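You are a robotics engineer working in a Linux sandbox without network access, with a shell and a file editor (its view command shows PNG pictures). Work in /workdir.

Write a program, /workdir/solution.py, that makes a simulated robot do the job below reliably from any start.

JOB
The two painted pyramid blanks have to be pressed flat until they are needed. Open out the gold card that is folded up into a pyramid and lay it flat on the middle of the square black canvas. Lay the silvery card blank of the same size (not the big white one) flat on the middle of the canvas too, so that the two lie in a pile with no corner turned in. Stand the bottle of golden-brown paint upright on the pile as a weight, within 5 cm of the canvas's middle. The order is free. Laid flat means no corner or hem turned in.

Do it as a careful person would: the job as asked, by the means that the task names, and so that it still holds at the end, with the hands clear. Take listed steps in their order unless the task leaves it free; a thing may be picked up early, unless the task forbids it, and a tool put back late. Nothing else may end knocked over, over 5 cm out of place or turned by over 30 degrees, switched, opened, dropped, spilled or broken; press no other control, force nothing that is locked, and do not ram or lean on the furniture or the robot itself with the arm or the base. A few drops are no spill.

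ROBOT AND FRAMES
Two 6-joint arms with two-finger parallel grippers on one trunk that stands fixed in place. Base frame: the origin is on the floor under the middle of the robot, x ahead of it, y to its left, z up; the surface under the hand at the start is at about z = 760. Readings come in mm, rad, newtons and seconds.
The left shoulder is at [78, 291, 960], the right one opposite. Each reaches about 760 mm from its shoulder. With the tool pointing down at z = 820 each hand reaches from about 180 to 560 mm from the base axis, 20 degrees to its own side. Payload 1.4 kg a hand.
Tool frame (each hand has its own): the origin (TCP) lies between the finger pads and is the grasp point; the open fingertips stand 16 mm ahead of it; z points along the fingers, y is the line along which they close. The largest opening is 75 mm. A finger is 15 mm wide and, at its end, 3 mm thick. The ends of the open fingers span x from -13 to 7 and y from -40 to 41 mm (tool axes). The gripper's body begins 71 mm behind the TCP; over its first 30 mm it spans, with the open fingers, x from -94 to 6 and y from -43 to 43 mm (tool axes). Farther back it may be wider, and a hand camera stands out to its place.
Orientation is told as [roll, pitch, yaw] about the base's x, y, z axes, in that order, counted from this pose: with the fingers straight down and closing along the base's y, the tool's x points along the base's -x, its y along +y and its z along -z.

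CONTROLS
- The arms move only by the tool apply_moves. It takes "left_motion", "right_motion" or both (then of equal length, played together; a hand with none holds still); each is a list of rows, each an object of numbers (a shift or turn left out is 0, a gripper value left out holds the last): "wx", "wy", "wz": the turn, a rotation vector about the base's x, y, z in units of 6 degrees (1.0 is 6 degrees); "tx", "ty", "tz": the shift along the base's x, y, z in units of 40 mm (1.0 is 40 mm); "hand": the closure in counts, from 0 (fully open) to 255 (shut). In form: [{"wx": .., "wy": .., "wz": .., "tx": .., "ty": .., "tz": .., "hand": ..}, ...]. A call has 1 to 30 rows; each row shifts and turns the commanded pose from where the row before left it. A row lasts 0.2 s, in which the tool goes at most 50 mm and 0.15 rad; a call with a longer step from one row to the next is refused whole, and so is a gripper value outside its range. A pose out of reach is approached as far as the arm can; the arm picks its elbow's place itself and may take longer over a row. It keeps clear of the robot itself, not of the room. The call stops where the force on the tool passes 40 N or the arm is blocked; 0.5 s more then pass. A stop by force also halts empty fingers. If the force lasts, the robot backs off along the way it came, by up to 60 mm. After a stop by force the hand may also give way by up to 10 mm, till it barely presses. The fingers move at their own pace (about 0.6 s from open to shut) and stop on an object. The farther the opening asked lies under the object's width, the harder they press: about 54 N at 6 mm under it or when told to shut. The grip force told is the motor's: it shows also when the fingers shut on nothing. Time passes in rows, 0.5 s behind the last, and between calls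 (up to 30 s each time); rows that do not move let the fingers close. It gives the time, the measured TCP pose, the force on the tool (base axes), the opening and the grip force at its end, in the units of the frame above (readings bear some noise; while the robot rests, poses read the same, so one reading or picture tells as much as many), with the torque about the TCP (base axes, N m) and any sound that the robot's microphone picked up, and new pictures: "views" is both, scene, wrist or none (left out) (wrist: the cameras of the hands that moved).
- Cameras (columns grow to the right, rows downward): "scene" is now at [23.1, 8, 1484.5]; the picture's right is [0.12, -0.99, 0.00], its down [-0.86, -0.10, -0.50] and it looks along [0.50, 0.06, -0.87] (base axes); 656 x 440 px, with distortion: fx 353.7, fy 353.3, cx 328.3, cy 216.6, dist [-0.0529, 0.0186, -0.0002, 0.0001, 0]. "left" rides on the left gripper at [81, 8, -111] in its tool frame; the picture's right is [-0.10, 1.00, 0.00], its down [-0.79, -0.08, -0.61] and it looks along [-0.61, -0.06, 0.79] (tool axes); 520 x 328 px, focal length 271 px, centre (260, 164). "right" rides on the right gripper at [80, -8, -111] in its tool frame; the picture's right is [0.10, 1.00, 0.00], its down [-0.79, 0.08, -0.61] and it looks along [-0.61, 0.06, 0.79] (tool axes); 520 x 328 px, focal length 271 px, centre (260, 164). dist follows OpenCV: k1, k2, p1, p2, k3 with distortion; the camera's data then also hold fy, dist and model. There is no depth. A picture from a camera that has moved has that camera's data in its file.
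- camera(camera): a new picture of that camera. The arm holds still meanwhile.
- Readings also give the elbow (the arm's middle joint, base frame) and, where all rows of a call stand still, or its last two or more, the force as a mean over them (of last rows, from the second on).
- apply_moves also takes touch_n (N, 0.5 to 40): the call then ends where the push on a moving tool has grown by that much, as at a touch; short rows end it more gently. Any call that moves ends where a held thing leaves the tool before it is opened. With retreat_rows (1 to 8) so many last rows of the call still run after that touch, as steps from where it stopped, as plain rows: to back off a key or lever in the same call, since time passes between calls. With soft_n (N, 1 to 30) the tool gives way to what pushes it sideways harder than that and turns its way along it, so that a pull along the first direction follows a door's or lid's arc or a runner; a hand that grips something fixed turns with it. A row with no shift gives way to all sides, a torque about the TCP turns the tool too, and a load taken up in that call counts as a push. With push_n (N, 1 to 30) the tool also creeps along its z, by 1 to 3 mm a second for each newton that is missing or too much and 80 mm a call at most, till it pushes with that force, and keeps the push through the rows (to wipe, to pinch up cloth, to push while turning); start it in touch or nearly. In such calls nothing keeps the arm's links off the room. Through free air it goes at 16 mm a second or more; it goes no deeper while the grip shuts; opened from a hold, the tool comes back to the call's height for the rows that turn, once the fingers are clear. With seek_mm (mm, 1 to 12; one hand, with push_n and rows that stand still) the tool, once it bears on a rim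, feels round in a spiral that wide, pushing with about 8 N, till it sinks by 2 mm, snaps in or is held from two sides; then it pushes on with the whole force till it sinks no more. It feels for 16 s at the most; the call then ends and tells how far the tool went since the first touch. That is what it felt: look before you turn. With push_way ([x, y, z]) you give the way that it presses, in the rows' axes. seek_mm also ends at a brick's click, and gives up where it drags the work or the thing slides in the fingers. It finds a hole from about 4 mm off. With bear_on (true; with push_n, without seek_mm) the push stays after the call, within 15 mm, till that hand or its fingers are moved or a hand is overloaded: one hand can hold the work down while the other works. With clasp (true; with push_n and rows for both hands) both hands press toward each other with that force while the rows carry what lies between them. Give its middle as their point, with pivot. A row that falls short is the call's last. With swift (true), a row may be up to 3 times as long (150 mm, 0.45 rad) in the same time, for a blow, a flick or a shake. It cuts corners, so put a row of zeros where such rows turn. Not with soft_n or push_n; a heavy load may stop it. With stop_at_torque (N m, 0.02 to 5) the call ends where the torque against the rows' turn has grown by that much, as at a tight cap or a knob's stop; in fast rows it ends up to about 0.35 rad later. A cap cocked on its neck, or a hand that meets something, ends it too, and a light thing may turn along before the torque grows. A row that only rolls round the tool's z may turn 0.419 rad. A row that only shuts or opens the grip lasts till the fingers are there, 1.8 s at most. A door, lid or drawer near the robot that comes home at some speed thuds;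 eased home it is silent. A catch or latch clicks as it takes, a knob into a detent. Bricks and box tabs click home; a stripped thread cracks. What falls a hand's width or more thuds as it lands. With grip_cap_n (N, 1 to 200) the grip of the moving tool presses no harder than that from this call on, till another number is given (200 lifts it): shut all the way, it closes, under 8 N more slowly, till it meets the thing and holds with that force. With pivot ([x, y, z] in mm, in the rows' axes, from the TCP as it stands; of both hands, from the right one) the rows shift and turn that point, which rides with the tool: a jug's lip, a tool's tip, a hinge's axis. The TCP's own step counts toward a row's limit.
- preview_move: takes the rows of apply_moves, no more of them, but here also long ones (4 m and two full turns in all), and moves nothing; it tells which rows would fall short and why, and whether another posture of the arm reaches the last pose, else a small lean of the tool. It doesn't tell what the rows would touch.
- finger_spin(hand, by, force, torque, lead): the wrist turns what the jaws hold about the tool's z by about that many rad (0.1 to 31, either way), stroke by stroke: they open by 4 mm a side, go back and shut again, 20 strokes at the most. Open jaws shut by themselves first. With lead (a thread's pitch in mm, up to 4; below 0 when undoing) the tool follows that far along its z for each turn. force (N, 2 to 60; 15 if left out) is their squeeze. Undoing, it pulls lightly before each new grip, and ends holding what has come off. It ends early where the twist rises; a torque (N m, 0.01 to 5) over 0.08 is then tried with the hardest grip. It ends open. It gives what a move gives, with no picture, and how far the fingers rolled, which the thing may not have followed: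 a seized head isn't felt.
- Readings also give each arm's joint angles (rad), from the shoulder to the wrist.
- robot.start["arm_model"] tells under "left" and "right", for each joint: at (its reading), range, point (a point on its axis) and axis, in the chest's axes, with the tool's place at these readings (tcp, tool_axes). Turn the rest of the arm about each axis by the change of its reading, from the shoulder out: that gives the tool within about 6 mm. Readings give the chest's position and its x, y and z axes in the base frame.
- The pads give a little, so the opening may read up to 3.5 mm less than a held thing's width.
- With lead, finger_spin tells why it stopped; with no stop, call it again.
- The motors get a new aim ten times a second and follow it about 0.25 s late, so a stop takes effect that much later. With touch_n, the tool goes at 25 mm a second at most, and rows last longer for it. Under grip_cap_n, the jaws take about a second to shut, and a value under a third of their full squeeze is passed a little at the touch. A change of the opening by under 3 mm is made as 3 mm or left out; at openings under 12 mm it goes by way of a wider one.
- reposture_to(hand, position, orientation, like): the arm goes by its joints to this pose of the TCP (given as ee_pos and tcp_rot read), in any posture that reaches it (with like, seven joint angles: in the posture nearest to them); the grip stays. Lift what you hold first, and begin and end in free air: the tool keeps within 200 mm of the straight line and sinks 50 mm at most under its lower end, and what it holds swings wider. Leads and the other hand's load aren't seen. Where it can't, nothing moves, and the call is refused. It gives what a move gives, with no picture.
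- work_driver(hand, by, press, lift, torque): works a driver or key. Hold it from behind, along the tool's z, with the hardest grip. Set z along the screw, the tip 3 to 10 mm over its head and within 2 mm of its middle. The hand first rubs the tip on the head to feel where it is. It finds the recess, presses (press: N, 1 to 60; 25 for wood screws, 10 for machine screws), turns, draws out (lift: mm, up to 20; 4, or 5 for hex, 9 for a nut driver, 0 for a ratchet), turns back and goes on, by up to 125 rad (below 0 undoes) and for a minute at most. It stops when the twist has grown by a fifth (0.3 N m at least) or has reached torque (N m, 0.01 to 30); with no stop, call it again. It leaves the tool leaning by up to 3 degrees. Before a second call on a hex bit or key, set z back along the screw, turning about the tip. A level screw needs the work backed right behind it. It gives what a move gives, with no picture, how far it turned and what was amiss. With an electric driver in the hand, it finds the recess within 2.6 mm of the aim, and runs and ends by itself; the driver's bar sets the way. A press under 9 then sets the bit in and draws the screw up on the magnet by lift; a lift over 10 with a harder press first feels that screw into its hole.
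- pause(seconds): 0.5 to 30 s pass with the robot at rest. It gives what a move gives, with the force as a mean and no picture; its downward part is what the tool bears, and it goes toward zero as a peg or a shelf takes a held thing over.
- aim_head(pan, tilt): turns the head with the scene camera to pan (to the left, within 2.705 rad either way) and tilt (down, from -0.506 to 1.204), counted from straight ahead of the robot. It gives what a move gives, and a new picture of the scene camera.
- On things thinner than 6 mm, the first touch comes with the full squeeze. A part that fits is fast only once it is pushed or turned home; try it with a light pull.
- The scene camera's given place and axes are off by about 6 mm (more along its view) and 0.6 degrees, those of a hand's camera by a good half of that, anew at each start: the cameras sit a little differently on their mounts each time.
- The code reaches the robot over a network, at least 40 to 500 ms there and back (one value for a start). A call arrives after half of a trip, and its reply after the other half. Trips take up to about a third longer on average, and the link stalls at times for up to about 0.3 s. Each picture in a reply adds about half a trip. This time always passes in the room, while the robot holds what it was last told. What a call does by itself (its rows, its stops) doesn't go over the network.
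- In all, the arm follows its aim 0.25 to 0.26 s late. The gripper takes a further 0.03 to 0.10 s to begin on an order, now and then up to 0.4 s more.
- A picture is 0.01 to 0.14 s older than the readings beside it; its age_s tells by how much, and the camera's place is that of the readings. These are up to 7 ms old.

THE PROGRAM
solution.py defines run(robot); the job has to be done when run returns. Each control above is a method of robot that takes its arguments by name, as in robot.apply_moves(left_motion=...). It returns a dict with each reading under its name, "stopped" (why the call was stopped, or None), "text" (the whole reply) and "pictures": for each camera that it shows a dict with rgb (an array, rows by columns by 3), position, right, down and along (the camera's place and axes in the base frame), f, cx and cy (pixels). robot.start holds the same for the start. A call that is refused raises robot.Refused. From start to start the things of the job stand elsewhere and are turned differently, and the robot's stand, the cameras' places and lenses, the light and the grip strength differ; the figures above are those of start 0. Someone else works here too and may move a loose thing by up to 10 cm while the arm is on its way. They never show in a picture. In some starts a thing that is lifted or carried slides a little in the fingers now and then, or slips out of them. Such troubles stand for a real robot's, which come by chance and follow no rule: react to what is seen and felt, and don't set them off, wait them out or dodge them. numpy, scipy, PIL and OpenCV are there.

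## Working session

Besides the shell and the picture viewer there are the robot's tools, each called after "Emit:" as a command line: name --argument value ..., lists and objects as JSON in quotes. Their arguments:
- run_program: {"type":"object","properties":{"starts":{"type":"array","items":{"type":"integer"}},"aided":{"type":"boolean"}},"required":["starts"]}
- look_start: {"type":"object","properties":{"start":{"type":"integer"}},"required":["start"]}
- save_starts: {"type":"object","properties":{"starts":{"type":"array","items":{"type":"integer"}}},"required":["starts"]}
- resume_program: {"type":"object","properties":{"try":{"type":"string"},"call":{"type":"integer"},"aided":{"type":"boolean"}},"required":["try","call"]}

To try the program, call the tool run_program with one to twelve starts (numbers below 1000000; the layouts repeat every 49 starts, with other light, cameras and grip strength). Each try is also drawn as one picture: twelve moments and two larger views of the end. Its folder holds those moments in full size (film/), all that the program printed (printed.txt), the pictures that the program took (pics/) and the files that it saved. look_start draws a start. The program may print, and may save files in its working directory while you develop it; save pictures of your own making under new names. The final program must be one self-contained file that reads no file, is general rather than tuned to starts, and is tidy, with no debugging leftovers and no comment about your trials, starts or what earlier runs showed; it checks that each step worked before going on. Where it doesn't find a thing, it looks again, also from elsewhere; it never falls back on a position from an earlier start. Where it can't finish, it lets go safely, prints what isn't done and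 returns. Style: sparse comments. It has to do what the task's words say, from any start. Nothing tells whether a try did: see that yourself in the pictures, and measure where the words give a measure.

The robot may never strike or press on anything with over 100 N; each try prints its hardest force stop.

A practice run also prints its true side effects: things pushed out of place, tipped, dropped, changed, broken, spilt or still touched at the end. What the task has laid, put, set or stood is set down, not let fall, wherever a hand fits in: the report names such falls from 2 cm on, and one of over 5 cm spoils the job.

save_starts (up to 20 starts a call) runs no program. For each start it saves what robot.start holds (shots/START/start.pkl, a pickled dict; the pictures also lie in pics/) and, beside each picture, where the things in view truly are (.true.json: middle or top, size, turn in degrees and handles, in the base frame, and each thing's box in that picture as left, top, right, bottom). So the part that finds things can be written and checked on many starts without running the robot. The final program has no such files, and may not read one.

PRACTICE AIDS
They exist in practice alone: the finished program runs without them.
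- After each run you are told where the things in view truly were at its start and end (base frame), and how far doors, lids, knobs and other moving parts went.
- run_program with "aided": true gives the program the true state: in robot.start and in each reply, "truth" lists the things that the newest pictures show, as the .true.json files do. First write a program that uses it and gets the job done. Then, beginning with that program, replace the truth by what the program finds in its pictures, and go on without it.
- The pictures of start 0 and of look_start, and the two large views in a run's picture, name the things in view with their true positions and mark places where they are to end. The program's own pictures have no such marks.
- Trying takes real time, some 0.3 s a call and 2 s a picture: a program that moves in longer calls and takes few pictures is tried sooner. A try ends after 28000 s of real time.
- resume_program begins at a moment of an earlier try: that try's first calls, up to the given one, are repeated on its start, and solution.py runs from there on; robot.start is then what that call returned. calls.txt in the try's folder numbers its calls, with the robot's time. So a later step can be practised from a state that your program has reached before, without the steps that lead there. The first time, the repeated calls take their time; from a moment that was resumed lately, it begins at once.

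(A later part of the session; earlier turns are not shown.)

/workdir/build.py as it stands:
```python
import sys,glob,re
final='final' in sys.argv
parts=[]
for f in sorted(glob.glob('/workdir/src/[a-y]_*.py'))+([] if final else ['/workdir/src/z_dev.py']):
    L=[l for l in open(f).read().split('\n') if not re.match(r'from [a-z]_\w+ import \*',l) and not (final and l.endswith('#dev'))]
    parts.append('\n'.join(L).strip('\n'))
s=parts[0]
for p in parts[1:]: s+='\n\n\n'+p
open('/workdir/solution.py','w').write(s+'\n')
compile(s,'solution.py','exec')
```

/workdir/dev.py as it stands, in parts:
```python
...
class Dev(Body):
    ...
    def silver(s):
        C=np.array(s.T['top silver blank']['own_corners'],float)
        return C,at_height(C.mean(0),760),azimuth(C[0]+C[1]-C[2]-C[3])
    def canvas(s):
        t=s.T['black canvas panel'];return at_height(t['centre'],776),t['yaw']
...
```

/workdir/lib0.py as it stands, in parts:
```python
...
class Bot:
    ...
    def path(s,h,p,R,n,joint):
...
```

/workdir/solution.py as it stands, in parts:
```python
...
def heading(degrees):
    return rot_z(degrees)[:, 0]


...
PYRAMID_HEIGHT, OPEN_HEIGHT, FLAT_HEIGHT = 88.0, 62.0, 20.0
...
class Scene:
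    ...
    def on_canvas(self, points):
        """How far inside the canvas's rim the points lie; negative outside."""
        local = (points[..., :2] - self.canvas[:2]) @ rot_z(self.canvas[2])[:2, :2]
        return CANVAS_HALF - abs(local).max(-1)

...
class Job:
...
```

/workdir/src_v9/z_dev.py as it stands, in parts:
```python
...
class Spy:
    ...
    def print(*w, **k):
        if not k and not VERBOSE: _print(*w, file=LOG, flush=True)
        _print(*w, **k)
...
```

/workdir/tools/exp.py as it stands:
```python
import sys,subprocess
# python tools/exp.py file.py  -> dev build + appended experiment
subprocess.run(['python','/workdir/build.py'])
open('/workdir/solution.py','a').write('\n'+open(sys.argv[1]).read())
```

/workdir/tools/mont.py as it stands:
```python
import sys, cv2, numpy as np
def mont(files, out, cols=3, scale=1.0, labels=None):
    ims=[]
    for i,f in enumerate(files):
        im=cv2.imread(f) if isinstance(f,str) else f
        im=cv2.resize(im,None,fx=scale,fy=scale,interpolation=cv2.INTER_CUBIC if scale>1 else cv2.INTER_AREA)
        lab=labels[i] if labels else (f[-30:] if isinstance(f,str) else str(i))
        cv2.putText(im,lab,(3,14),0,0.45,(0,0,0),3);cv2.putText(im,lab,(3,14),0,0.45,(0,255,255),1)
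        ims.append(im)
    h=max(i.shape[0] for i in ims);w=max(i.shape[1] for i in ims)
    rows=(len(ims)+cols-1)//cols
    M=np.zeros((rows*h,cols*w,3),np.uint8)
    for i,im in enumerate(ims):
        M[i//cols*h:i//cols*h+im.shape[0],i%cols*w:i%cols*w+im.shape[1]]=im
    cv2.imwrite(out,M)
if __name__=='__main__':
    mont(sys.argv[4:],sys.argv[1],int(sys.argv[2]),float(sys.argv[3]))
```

```bash
cd /workdir; for s in 183 185; do ls runs/057_start$s/pics | grep png | sed 's/.png//' | tr '\n' ' '; echo; done; python - <<'E'
import sys,cv2,glob
sys.path.insert(0,'tools')
from mont import mont
ims=[];n=[]
for r,k in (('056_start172',3),('057_start185',3),('057_start183',6)):
    F=sorted(glob.glob(f'runs/{r}/pics/*_scene.png'))
    num=[int(f.split('/')[-1][:3]) for f in F]
    F=[f for f,a in zip(F,num) if a-1 in num][-k:]
    for f in F: ims.append(cv2.imread(f)[90:380,150:560]);n.append(r[-3:]+' '+f.split('/')[-1][:3])
mont(ims,'view/a.png',3,1.0,n)
E
```

```text
000_left 000_right 000_scene 002_scene 003_scene 013_right 023_right 024_right 038_scene 043_scene 049_scene 050_scene 051_left 064_scene 065_scene 068_right 079_left 084_scene 085_scene 088_right 099_left 113_scene 114_scene 115_left 125_right 128_right 130_right 132_right 151_scene 152_scene 
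000_left 000_right 000_scene 002_scene 003_scene 026_right 034_right 036_right 049_scene 054_scene 059_scene 060_scene 061_left 075_scene 076_scene 077_right 089_left 104_scene 105_scene 106_left 117_right 120_right 122_right 124_right 133_scene 134_scene 135_left 147_right 150_right 152_right 154_right 172_scene 173_scene 
```

View /workdir/view/a.png

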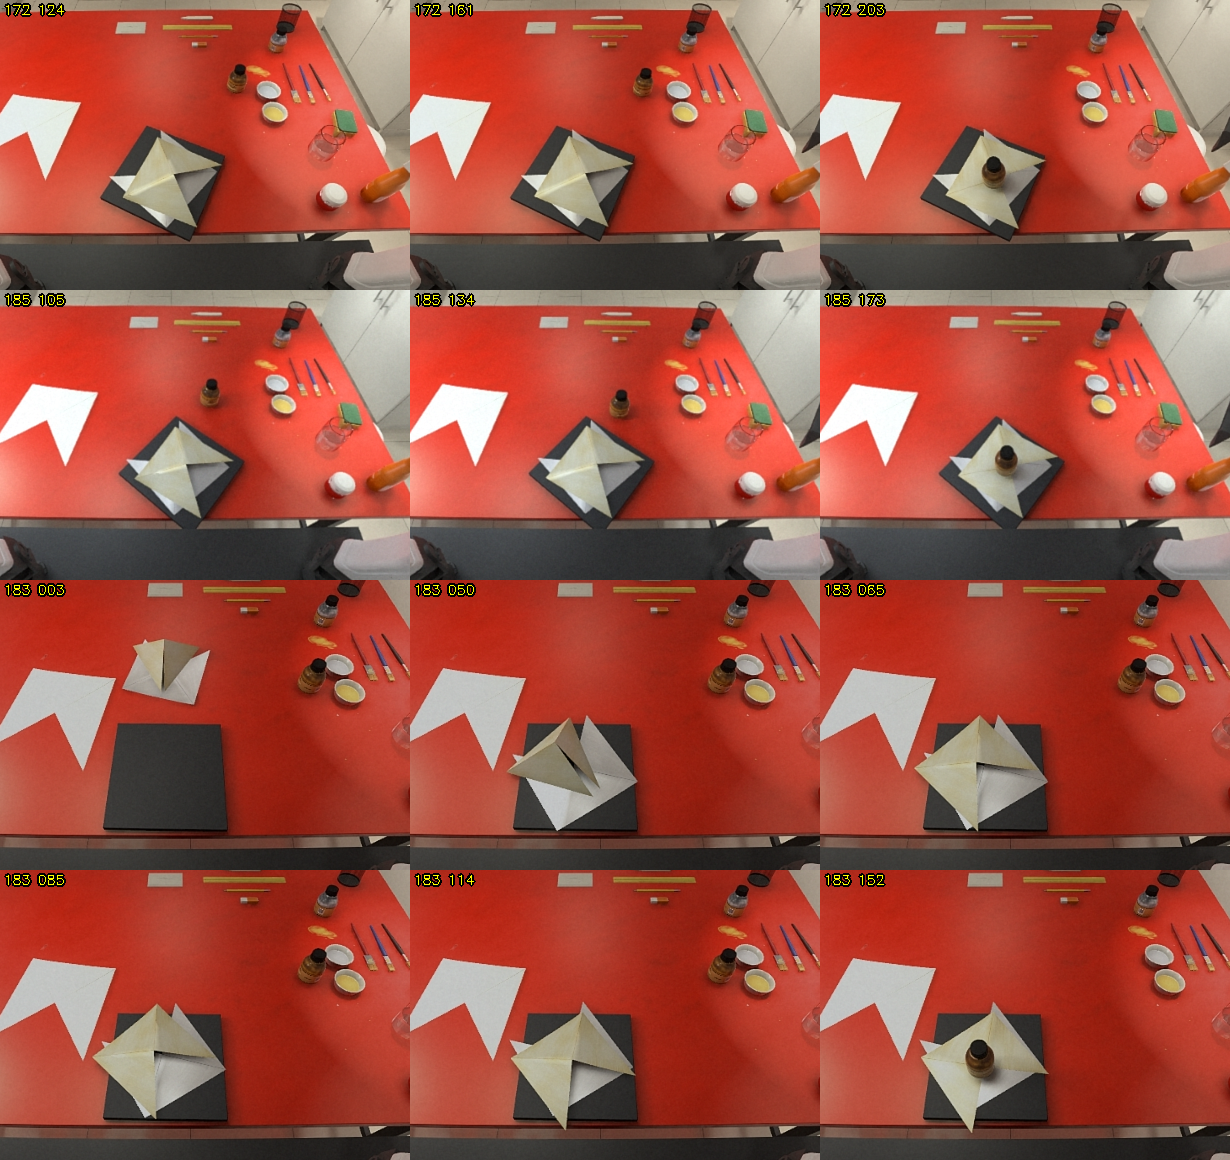

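```bash
cd /workdir && cat > /tmp/e9.py <<'E'
_next=Job.next_step
DONE=[]
def nxt(job,scene):
    rng=np.random.default_rng(int(abs(scene.canvas[0]*100)))
    d=(rng.uniform(60,100)*heading(rng.uniform(0,360)))
    on=scene.on_canvas(scene.gold)>50
    def once(k):
        if k in DONE: return False
        DONE.append(k);print('FAKE',k,d[:2].round());return True
    if not on:
        if once('cards'): scene.gold[:2]+=d[:2];scene.silver[:2]+=d[:2]
        elif once('canvas'): scene.canvas[:2]+=0.6*d[:2];scene.middle+=0.6*d
    elif scene.gold[3]>OPEN_HEIGHT:
        if once('pile'): scene.gold[:2]+=0.7*d[:2];scene.silver[:2]+=0.7*d[:2];scene.canvas[:2]+=0.7*d[:2];scene.middle+=0.7*d
    return _next(job,scene)
Job.next_step=nxt
_wd=Job.weigh_down
def wd(job,scene):
    if 'bottle' not in DONE:
        rng=np.random.default_rng(int(abs(scene.canvas[0]*100)));d=(rng.uniform(40,100)*heading(rng.uniform(0,360)))
        DONE.append('bottle');print('FAKE bottle',d[:2].round());scene.bottle=scene.bottle+d
    return _wd(job,scene)
Job.weigh_down=wd
E
python tools/exp.py /tmp/e9.py
```

```text
(no output)
```

Emit:
run_program --starts '[98,101,110,123,131,143]' --aided true

```text
start 98: the program ran to its end; ended at 419 s after 243 calls; force stops 1, the hardest at 40 N; side effects: none; picture: runs/058_start98/film.png
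truly, at the start (base frame, mm): folded gold pyramid middle [726.0, 142.0, 792.0], its own corners [[603.0, 150.0, 767.0], [603.0, 141.0, 767.0], [789.0, 32.0, 762.0], [795.0, 248.0, 762.0]], 73% lying open; middle of the canvas top [343.0, 19.0, 775.0], turned -5.0 degrees; top silver blank middle [672.0, 139.0, 764.0], its own corners [[774.0, 1.0, 764.0], [828.0, 210.0, 761.0], [615.0, 264.0, 767.0], [558.0, 59.0, 766.0]], 100% lying open; gold paint bottle middle [597.0, -277.0, 807.0], turned 134.0 degrees; black canvas panel middle [343.0, 19.0, 768.0], turned -5.0 degrees; gold paint cap middle [597.0, -277.0, 849.0], turned 134.0 degrees; dial middle [290.0, -470.0, 808.0], turned to 0.0 degrees (shut 0.0, open 355.0); kitchen timer middle [290.0, -470.0, 777.0], turned 100.0 degrees; brush rinsing jar middle [450.0, -500.0, 807.0], turned 90.0 degrees; dish of gold paint middle [590.0, -380.0, 774.0], turned 90.0 degrees
truly, at the end (base frame, mm): folded gold pyramid middle [361.0, 29.0, 778.0], its own corners [[225.0, -70.0, 776.0], [435.0, -122.0, 778.0], [487.0, 87.0, 782.0], [278.0, 139.0, 783.0]], 100% lying open; middle of the canvas top [343.0, 19.0, 775.0], turned -5.0 degrees; top silver blank middle [347.0, 18.0, 777.0], its own corners [[518.0, 35.0, 777.0], [365.0, 189.0, 778.0], [211.0, 32.0, 778.0], [358.0, -121.0, 779.0]], 100% lying open; gold paint bottle middle [358.0, -11.0, 824.0], turned 174.0 degrees; small spray bottle trigger middle [321.0, -649.0, 940.0], turned to -0.0 degrees (shut 0.0, open 20.0); dial middle [290.0, -470.0, 808.0], turned to 0.0 degrees (shut 0.0, open 355.0); small spray bottle middle [310.0, -620.0, 872.0], turned 110.0 degrees; kitchen timer middle [290.0, -470.0, 777.0], turned 100.0 degrees; brush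 rinsing jar middle [450.0, -500.0, 807.0], turned 90.0 degrees; big white pyramid blank middle [564.0, 436.0, 761.0], its own corners [[425.0, 594.0, 762.0], [361.0, 334.0, 761.0], [656.0, 286.0, 764.0], [698.0, 545.0, 765.0]], 100% lying open; sponge middle [550.0, -610.0, 775.0]; dish of gold paint middle [590.0, -380.0, 774.0], turned 90.0 degrees
truly, parts that move: dial turns from 0 (shut) to 355 (open) degrees: 0 at the start, 0 to 0 on the way, 0 at the end; small spray bottle trigger turns from 0 (shut) to 20 (open) degrees: -0 at the start, -0 to -0 on the way, -0 at the end
FAKE cards [-69.  18.]
Trouble: a move was stopped
FAKE canvas [-36. -85.]
Trouble: the canvas has been moved
FAKE pile [33. 77.]
Trouble: the cards are not where they were
FAKE bottle [48. 36.]
Done.

start 101: the program ran to its end; ended at 378 s after 218 calls; force stops 0; side effects: none; picture: runs/058_start101/film.png
truly, at the start (base frame, mm): folded gold pyramid middle [726.0, 92.0, 792.0], its own corners [[603.0, 100.0, 767.0], [603.0, 91.0, 767.0], [789.0, -18.0, 762.0], [795.0, 198.0, 762.0]], 73% lying open; middle of the canvas top [353.0, 15.0, 775.0], turned 13.0 degrees; top silver blank middle [672.0, 89.0, 764.0], its own corners [[774.0, -49.0, 764.0], [828.0, 160.0, 761.0], [615.0, 214.0, 767.0], [558.0, 9.0, 766.0]], 100% lying open; gold paint bottle middle [692.0, -254.0, 807.0], turned -77.0 degrees; black canvas panel middle [353.0, 15.0, 768.0], turned 13.0 degrees; gold paint cap middle [692.0, -254.0, 849.0], turned -77.0 degrees; big white pyramid blank middle [564.0, 386.0, 761.0], its own corners [[425.0, 544.0, 762.0], [361.0, 284.0, 761.0], [656.0, 236.0, 764.0], [698.0, 495.0, 765.0]], 100% lying open
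truly, at the end (base frame, mm): folded gold pyramid middle [353.0, 9.0, 777.0], its own corners [[194.0, -46.0, 776.0], [379.0, -157.0, 778.0], [490.0, 27.0, 781.0], [306.0, 138.0, 781.0]], 100% lying open; middle of the canvas top [353.0, 15.0, 775.0], turned 13.0 degrees; top silver blank middle [337.0, 1.0, 777.0], its own corners [[506.0, -25.0, 777.0], [396.0, 162.0, 778.0], [208.0, 48.0, 778.0], [312.0, -137.0, 780.0]], 100% lying open; gold paint bottle middle [347.0, 1.0, 824.0], turned -36.0 degrees; dial middle [290.0, -520.0, 808.0], turned to 0.0 degrees (shut 0.0, open 355.0); kitchen timer middle [290.0, -520.0, 777.0], turned 100.0 degrees; small spray bottle middle [310.0, -670.0, 872.0], turned 110.0 degrees; brush rinsing jar middle [450.0, -550.0, 807.0], turned 90.0 degrees; big white pyramid blank middle [564.0, 386.0, 761.0], its own corners [[425.0, 544.0, 762.0], [361.0, 284.0, 761.0], [656.0, 236.0, 764.0], [698.0, 495.0, 765.0]], 100% lying open; dish of white glue middle [515.0, 675.0, 774.0], turned 90.0 degrees; dish of gold paint middle [590.0, -430.0, 774.0], turned 90.0 degrees; sponge middle [550.0, -660.0, 775.0]
truly, parts that move: dial turns from 0 (shut) to 355 (open) degrees: 0 at the start, 0 to 0 on the way, 0 at the end
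FAKE cards [  5. -68.]
Trouble: the silver card's corner is not where it was
FAKE canvas [-58.  69.]
Trouble: the canvas has been moved
FAKE bottle [-68. -12.]
Trouble: the bottle is not where it was
Done.

start 110: the program ran to its end; ended at 443 s after 246 calls; force stops 0; side effects: none; picture: runs/058_start110/film.png
truly, at the start (base frame, mm): folded gold pyramid middle [676.0, 92.0, 792.0], its own corners [[553.0, 100.0, 767.0], [553.0, 91.0, 767.0], [739.0, -18.0, 762.0], [745.0, 198.0, 762.0]], 73% lying open; middle of the canvas top [269.0, 28.0, 775.0], turned 90.0 degrees; top silver blank middle [622.0, 89.0, 764.0], its own corners [[724.0, -49.0, 764.0], [778.0, 160.0, 761.0], [565.0, 214.0, 767.0], [508.0, 9.0, 766.0]], 100% lying open; gold paint bottle middle [485.0, -202.0, 807.0], turned -149.0 degrees; gold paint cap middle [485.0, -202.0, 849.0], turned -149.0 degrees; black canvas panel middle [269.0, 28.0, 768.0], turned 90.0 degrees; big white pyramid blank middle [514.0, 386.0, 761.0], its own corners [[375.0, 544.0, 762.0], [311.0, 284.0, 761.0], [606.0, 236.0, 764.0], [648.0, 495.0, 765.0]], 100% lying open; dish of gold paint middle [540.0, -430.0, 774.0], turned 90.0 degrees
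truly, at the end (base frame, mm): folded gold pyramid middle [251.0, 13.0, 777.0], its own corners [[125.0, -98.0, 778.0], [338.0, -131.0, 780.0], [370.0, 82.0, 779.0], [158.0, 115.0, 782.0]], 100% lying open; middle of the canvas top [269.0, 28.0, 775.0], turned 90.0 degrees; top silver blank middle [258.0, 12.0, 777.0], its own corners [[401.0, 106.0, 777.0], [195.0, 171.0, 778.0], [130.0, -39.0, 778.0], [332.0, -107.0, 779.0]], 100% lying open; gold paint bottle middle [262.0, 19.0, 824.0], turned -97.0 degrees; dial middle [240.0, -520.0, 808.0], turned to 0.0 degrees (shut 0.0, open 355.0); small spray bottle middle [260.0, -670.0, 872.0], turned 110.0 degrees; kitchen timer middle [240.0, -520.0, 777.0], turned 100.0 degrees; brush rinsing jar middle [400.0, -550.0, 807.0], turned 90.0 degrees; big white pyramid blank middle [514.0, 386.0, 761.0], its own corners [[375.0, 544.0, 762.0], [311.0, 284.0, 761.0], [606.0, 236.0, 764.0], [648.0, 495.0, 765.0]], 100% lying open; dish of gold paint middle [540.0, -430.0, 774.0], turned 90.0 degrees; dish of white glue middle [465.0, 675.0, 774.0], turned 90.0 degrees; sponge middle [500.0, -660.0, 775.0]
truly, parts that move: dial turns from 0 (shut) to 355 (open) degrees: 0 at the start, 0 to 0 on the way, 0 at the end; small spray bottle trigger turns from 0 (shut) to 20 (open) degrees: -0 at the start, -0 to -0 on the way, -0 at the end
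FAKE cards [-21.  95.]
FAKE canvas [-57.  81.]
Trouble: the canvas has been moved
FAKE pile [38. 62.]
FAKE bottle [-66.  -4.]
Done.

start 123: the program ran to its end; ended at 433 s after 278 calls; force stops 0; side effects: none; picture: runs/058_start123/film.png
truly, at the start (base frame, mm): folded gold pyramid middle [726.0, 192.0, 789.0], its own corners [[602.0, 201.0, 762.0], [601.0, 189.0, 763.0], [789.0, 82.0, 760.0], [795.0, 298.0, 760.0]], 75% lying open; middle of the canvas top [367.0, 32.0, 775.0], turned -115.0 degrees; top silver blank middle [672.0, 189.0, 761.0], its own corners [[774.0, 51.0, 761.0], [828.0, 260.0, 760.0], [615.0, 313.0, 763.0], [557.0, 109.0, 763.0]], 100% lying open; gold paint bottle middle [727.0, -221.0, 807.0], turned -138.0 degrees; black canvas panel middle [367.0, 32.0, 768.0], turned -115.0 degrees; dial middle [290.0, -420.0, 808.0], turned to 0.0 degrees (shut 0.0, open 355.0); kitchen timer middle [290.0, -420.0, 777.0], turned 100.0 degrees
truly, at the end (base frame, mm): folded gold pyramid middle [368.0, 25.0, 777.0], its own corners [[203.0, -8.0, 778.0], [372.0, -143.0, 779.0], [506.0, 25.0, 782.0], [338.0, 159.0, 781.0]], 100% lying open; middle of the canvas top [365.0, 31.0, 775.0], turned -116.0 degrees; top silver blank middle [359.0, 17.0, 777.0], its own corners [[531.0, 15.0, 777.0], [397.0, 185.0, 778.0], [225.0, 47.0, 778.0], [354.0, -123.0, 779.0]], 100% lying open; gold paint bottle middle [357.0, 20.0, 824.0], turned -103.0 degrees; small spray bottle middle [310.0, -570.0, 872.0], turned 110.0 degrees; dial middle [290.0, -420.0, 808.0], turned to 0.0 degrees (shut 0.0, open 355.0); kitchen timer middle [290.0, -420.0, 777.0], turned 100.0 degrees; brush rinsing jar middle [450.0, -450.0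, 807.0], turned 90.0 degrees; sponge middle [550.0, -560.0, 775.0]; big white pyramid blank middle [562.0, 493.0, 761.0], its own corners [[426.0, 653.0, 762.0], [358.0, 394.0, 761.0], [652.0, 342.0, 765.0], [698.0, 601.0, 765.0]], 100% lying open; dish of gold paint middle [590.0, -330.0, 774.0], turned 90.0 degrees
truly, parts that move: dial turns from 0 (shut) to 355 (open) degrees: 0 at the start, 0 to 0 on the way, 0 at the end
FAKE cards [-39.  49.]
Trouble: a pose is out of reach
FAKE canvas [-21. -59.]
Trouble: the canvas has been moved
FAKE pile [61.  7.]
FAKE bottle [64. 19.]
Done.

start 131: the program ran to its end; ended at 372 s after 199 calls; force stops 0; side effects: none; picture: runs/058_start131/film.png
truly, at the start (base frame, mm): folded gold pyramid middle [676.0, 92.0, 792.0], its own corners [[553.0, 100.0, 767.0], [553.0, 91.0, 767.0], [739.0, -18.0, 762.0], [745.0, 198.0, 762.0]], 73% lying open; middle of the canvas top [296.0, 40.0, 775.0], turned 17.0 degrees; top silver blank middle [622.0, 89.0, 764.0], its own corners [[724.0, -49.0, 764.0], [778.0, 160.0, 761.0], [565.0, 213.0, 767.0], [508.0, 9.0, 766.0]], 100% lying open; gold paint bottle middle [464.0, -186.0, 807.0], turned 70.0 degrees; gold paint cap middle [464.0, -186.0, 849.0], turned 70.0 degrees; black canvas panel middle [296.0, 40.0, 768.0], turned 17.0 degrees; big white pyramid blank middle [514.0, 386.0, 761.0], its own corners [[376.0, 544.0, 762.0], [311.0, 284.0, 761.0], [606.0, 236.0, 764.0], [648.0, 495.0, 765.0]], 100% lying open
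truly, at the end (base frame, mm): folded gold pyramid middle [294.0, 42.0, 778.0], its own corners [[126.0, 35.0, 780.0], [272.0, -125.0, 779.0], [431.0, 21.0, 781.0], [286.0, 180.0, 782.0]], 100% lying open; middle of the canvas top [296.0, 40.0, 775.0], turned 17.0 degrees; top silver blank middle [292.0, 31.0, 776.0], its own corners [[462.0, 51.0, 777.0], [307.0, 202.0, 777.0], [155.0, 43.0, 778.0], [305.0, -108.0, 779.0]], 100% lying open; gold paint bottle middle [298.0, 19.0, 824.0], turned 107.0 degrees; dial middle [240.0, -520.0, 808.0], turned to 0.0 degrees (shut 0.0, open 355.0); kitchen timer middle [240.0, -520.0, 777.0], turned 100.0 degrees; small spray bottle middle [260.0, -670.0, 872.0], turned 110.0 degrees; brush rinsing jar middle [400.0, -550.0, 807.0], turned 90.0 degrees; dish of gold paint middle [540.0, -430.0, 774.0], turned 90.0 degrees; big white pyramid blank middle [514.0, 386.0, 761.0], its own corners [[376.0, 544.0, 762.0], [311.0, 284.0, 761.0], [606.0, 236.0, 764.0], [648.0, 495.0, 765.0]], 100% lying open; dish of white glue middle [465.0, 675.0, 774.0], turned 90.0 degrees; sponge middle [500.0, -660.0, 775.0]
truly, parts that move: dial turns from 0 (shut) to 355 (open) degrees: 0 at the start, 0 to 0 on the way, 0 at the end
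FAKE cards [ 54. -33.]
FAKE canvas [-77. -54.]
Trouble: the canvas has been moved
FAKE pile [ 15. -90.]
Trouble: the cards are not where they were
FAKE bottle [-30.  73.]
Trouble: the bottle is not where it was
Done.

start 143: the program ran to its end; ended at 380 s after 211 calls; force stops 0; side effects: none; picture: runs/058_start143/film.png
truly, at the start (base frame, mm): folded gold pyramid middle [726.0, 92.0, 792.0], its own corners [[603.0, 100.0, 767.0], [603.0, 91.0, 767.0], [789.0, -18.0, 762.0], [795.0, 198.0, 762.0]], 73% lying open; middle of the canvas top [351.0, 39.0, 775.0], turned -122.0 degrees; top silver blank middle [672.0, 89.0, 764.0], its own corners [[774.0, -49.0, 764.0], [828.0, 160.0, 761.0], [615.0, 213.0, 767.0], [558.0, 9.0, 766.0]], 100% lying open; gold paint bottle middle [621.0, -219.0, 807.0], turned 131.0 degrees; black canvas panel middle [351.0, 39.0, 768.0], turned -122.0 degrees; gold paint cap middle [621.0, -219.0, 849.0], turned 131.0 degrees; big white pyramid blank middle [564.0, 386.0, 761.0], its own corners [[426.0, 544.0, 762.0], [361.0, 284.0, 761.0], [656.0, 236.0, 764.0], [698.0, 495.0, 765.0]], 100% lying open
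truly, at the end (base frame, mm): folded gold pyramid middle [359.0, 35.0, 777.0], its own corners [[199.0, -15.0, 778.0], [380.0, -132.0, 778.0], [497.0, 49.0, 782.0], [316.0, 166.0, 781.0]], 100% lying open; middle of the canvas top [351.0, 39.0, 775.0], turned -122.0 degrees; top silver blank middle [348.0, 28.0, 776.0], its own corners [[519.0, 40.0, 777.0], [371.0, 199.0, 778.0], [212.0, 47.0, 778.0], [354.0, -111.0, 779.0]], 100% lying open; gold paint bottle middle [341.0, 26.0, 824.0], turned 171.0 degrees; dial middle [290.0, -520.0, 808.0], turned to 0.0 degrees (shut 0.0, open 355.0); kitchen timer middle [290.0, -520.0, 777.0], turned 100.0 degrees; small spray bottle middle [310.0, -670.0, 872.0], turned 110.0 degrees; brush rinsing jar middle [450.0, -550.0, 807.0], turned 90.0 degrees; dish of gold paint middle [590.0, -430.0, 774.0], turned 90.0 degrees; dish of white glue middle [515.0, 675.0, 774.0], turned 90.0 degrees; big white pyramid blank middle [564.0, 386.0, 761.0], its own corners [[426.0, 544.0, 762.0], [361.0, 284.0, 761.0], [656.0, 236.0, 764.0], [698.0, 495.0, 765.0]], 100% lying open; sponge middle [550.0, -660.0, 775.0]
truly, parts that move: dial turns from 0 (shut) to 355 (open) degrees: 0 at the start, 0 to 0 on the way, 0 at the end; small spray bottle trigger turns from 0 (shut) to 20 (open) degrees: -0 at the start, -0 to -0 on the way, -0 at the end
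FAKE cards [-28. -76.]
Trouble: the silver card's corner is not where it was
FAKE canvas [-47.  57.]
Trouble: the canvas has been moved
FAKE pile [ 68. -43.]
Trouble: the cards are not where they were
FAKE bottle [70. 71.]
Trouble: the bottle is not where it was
Done.
```

```bash
cd /workdir && python build.py final && cmp solution.py view/final_v9.py && cmp solution.py runs/057_start185/solution.py && echo identical; grep -nE "open\(|pickle|truth|#dev|import " solution.py
```

```text
identical
7:from collections import namedtuple
8:from functools import cached_property
9:from itertools import cycle, product
11:import cv2
12:import numpy as np
13:from scipy.spatial.transform import Rotation
```

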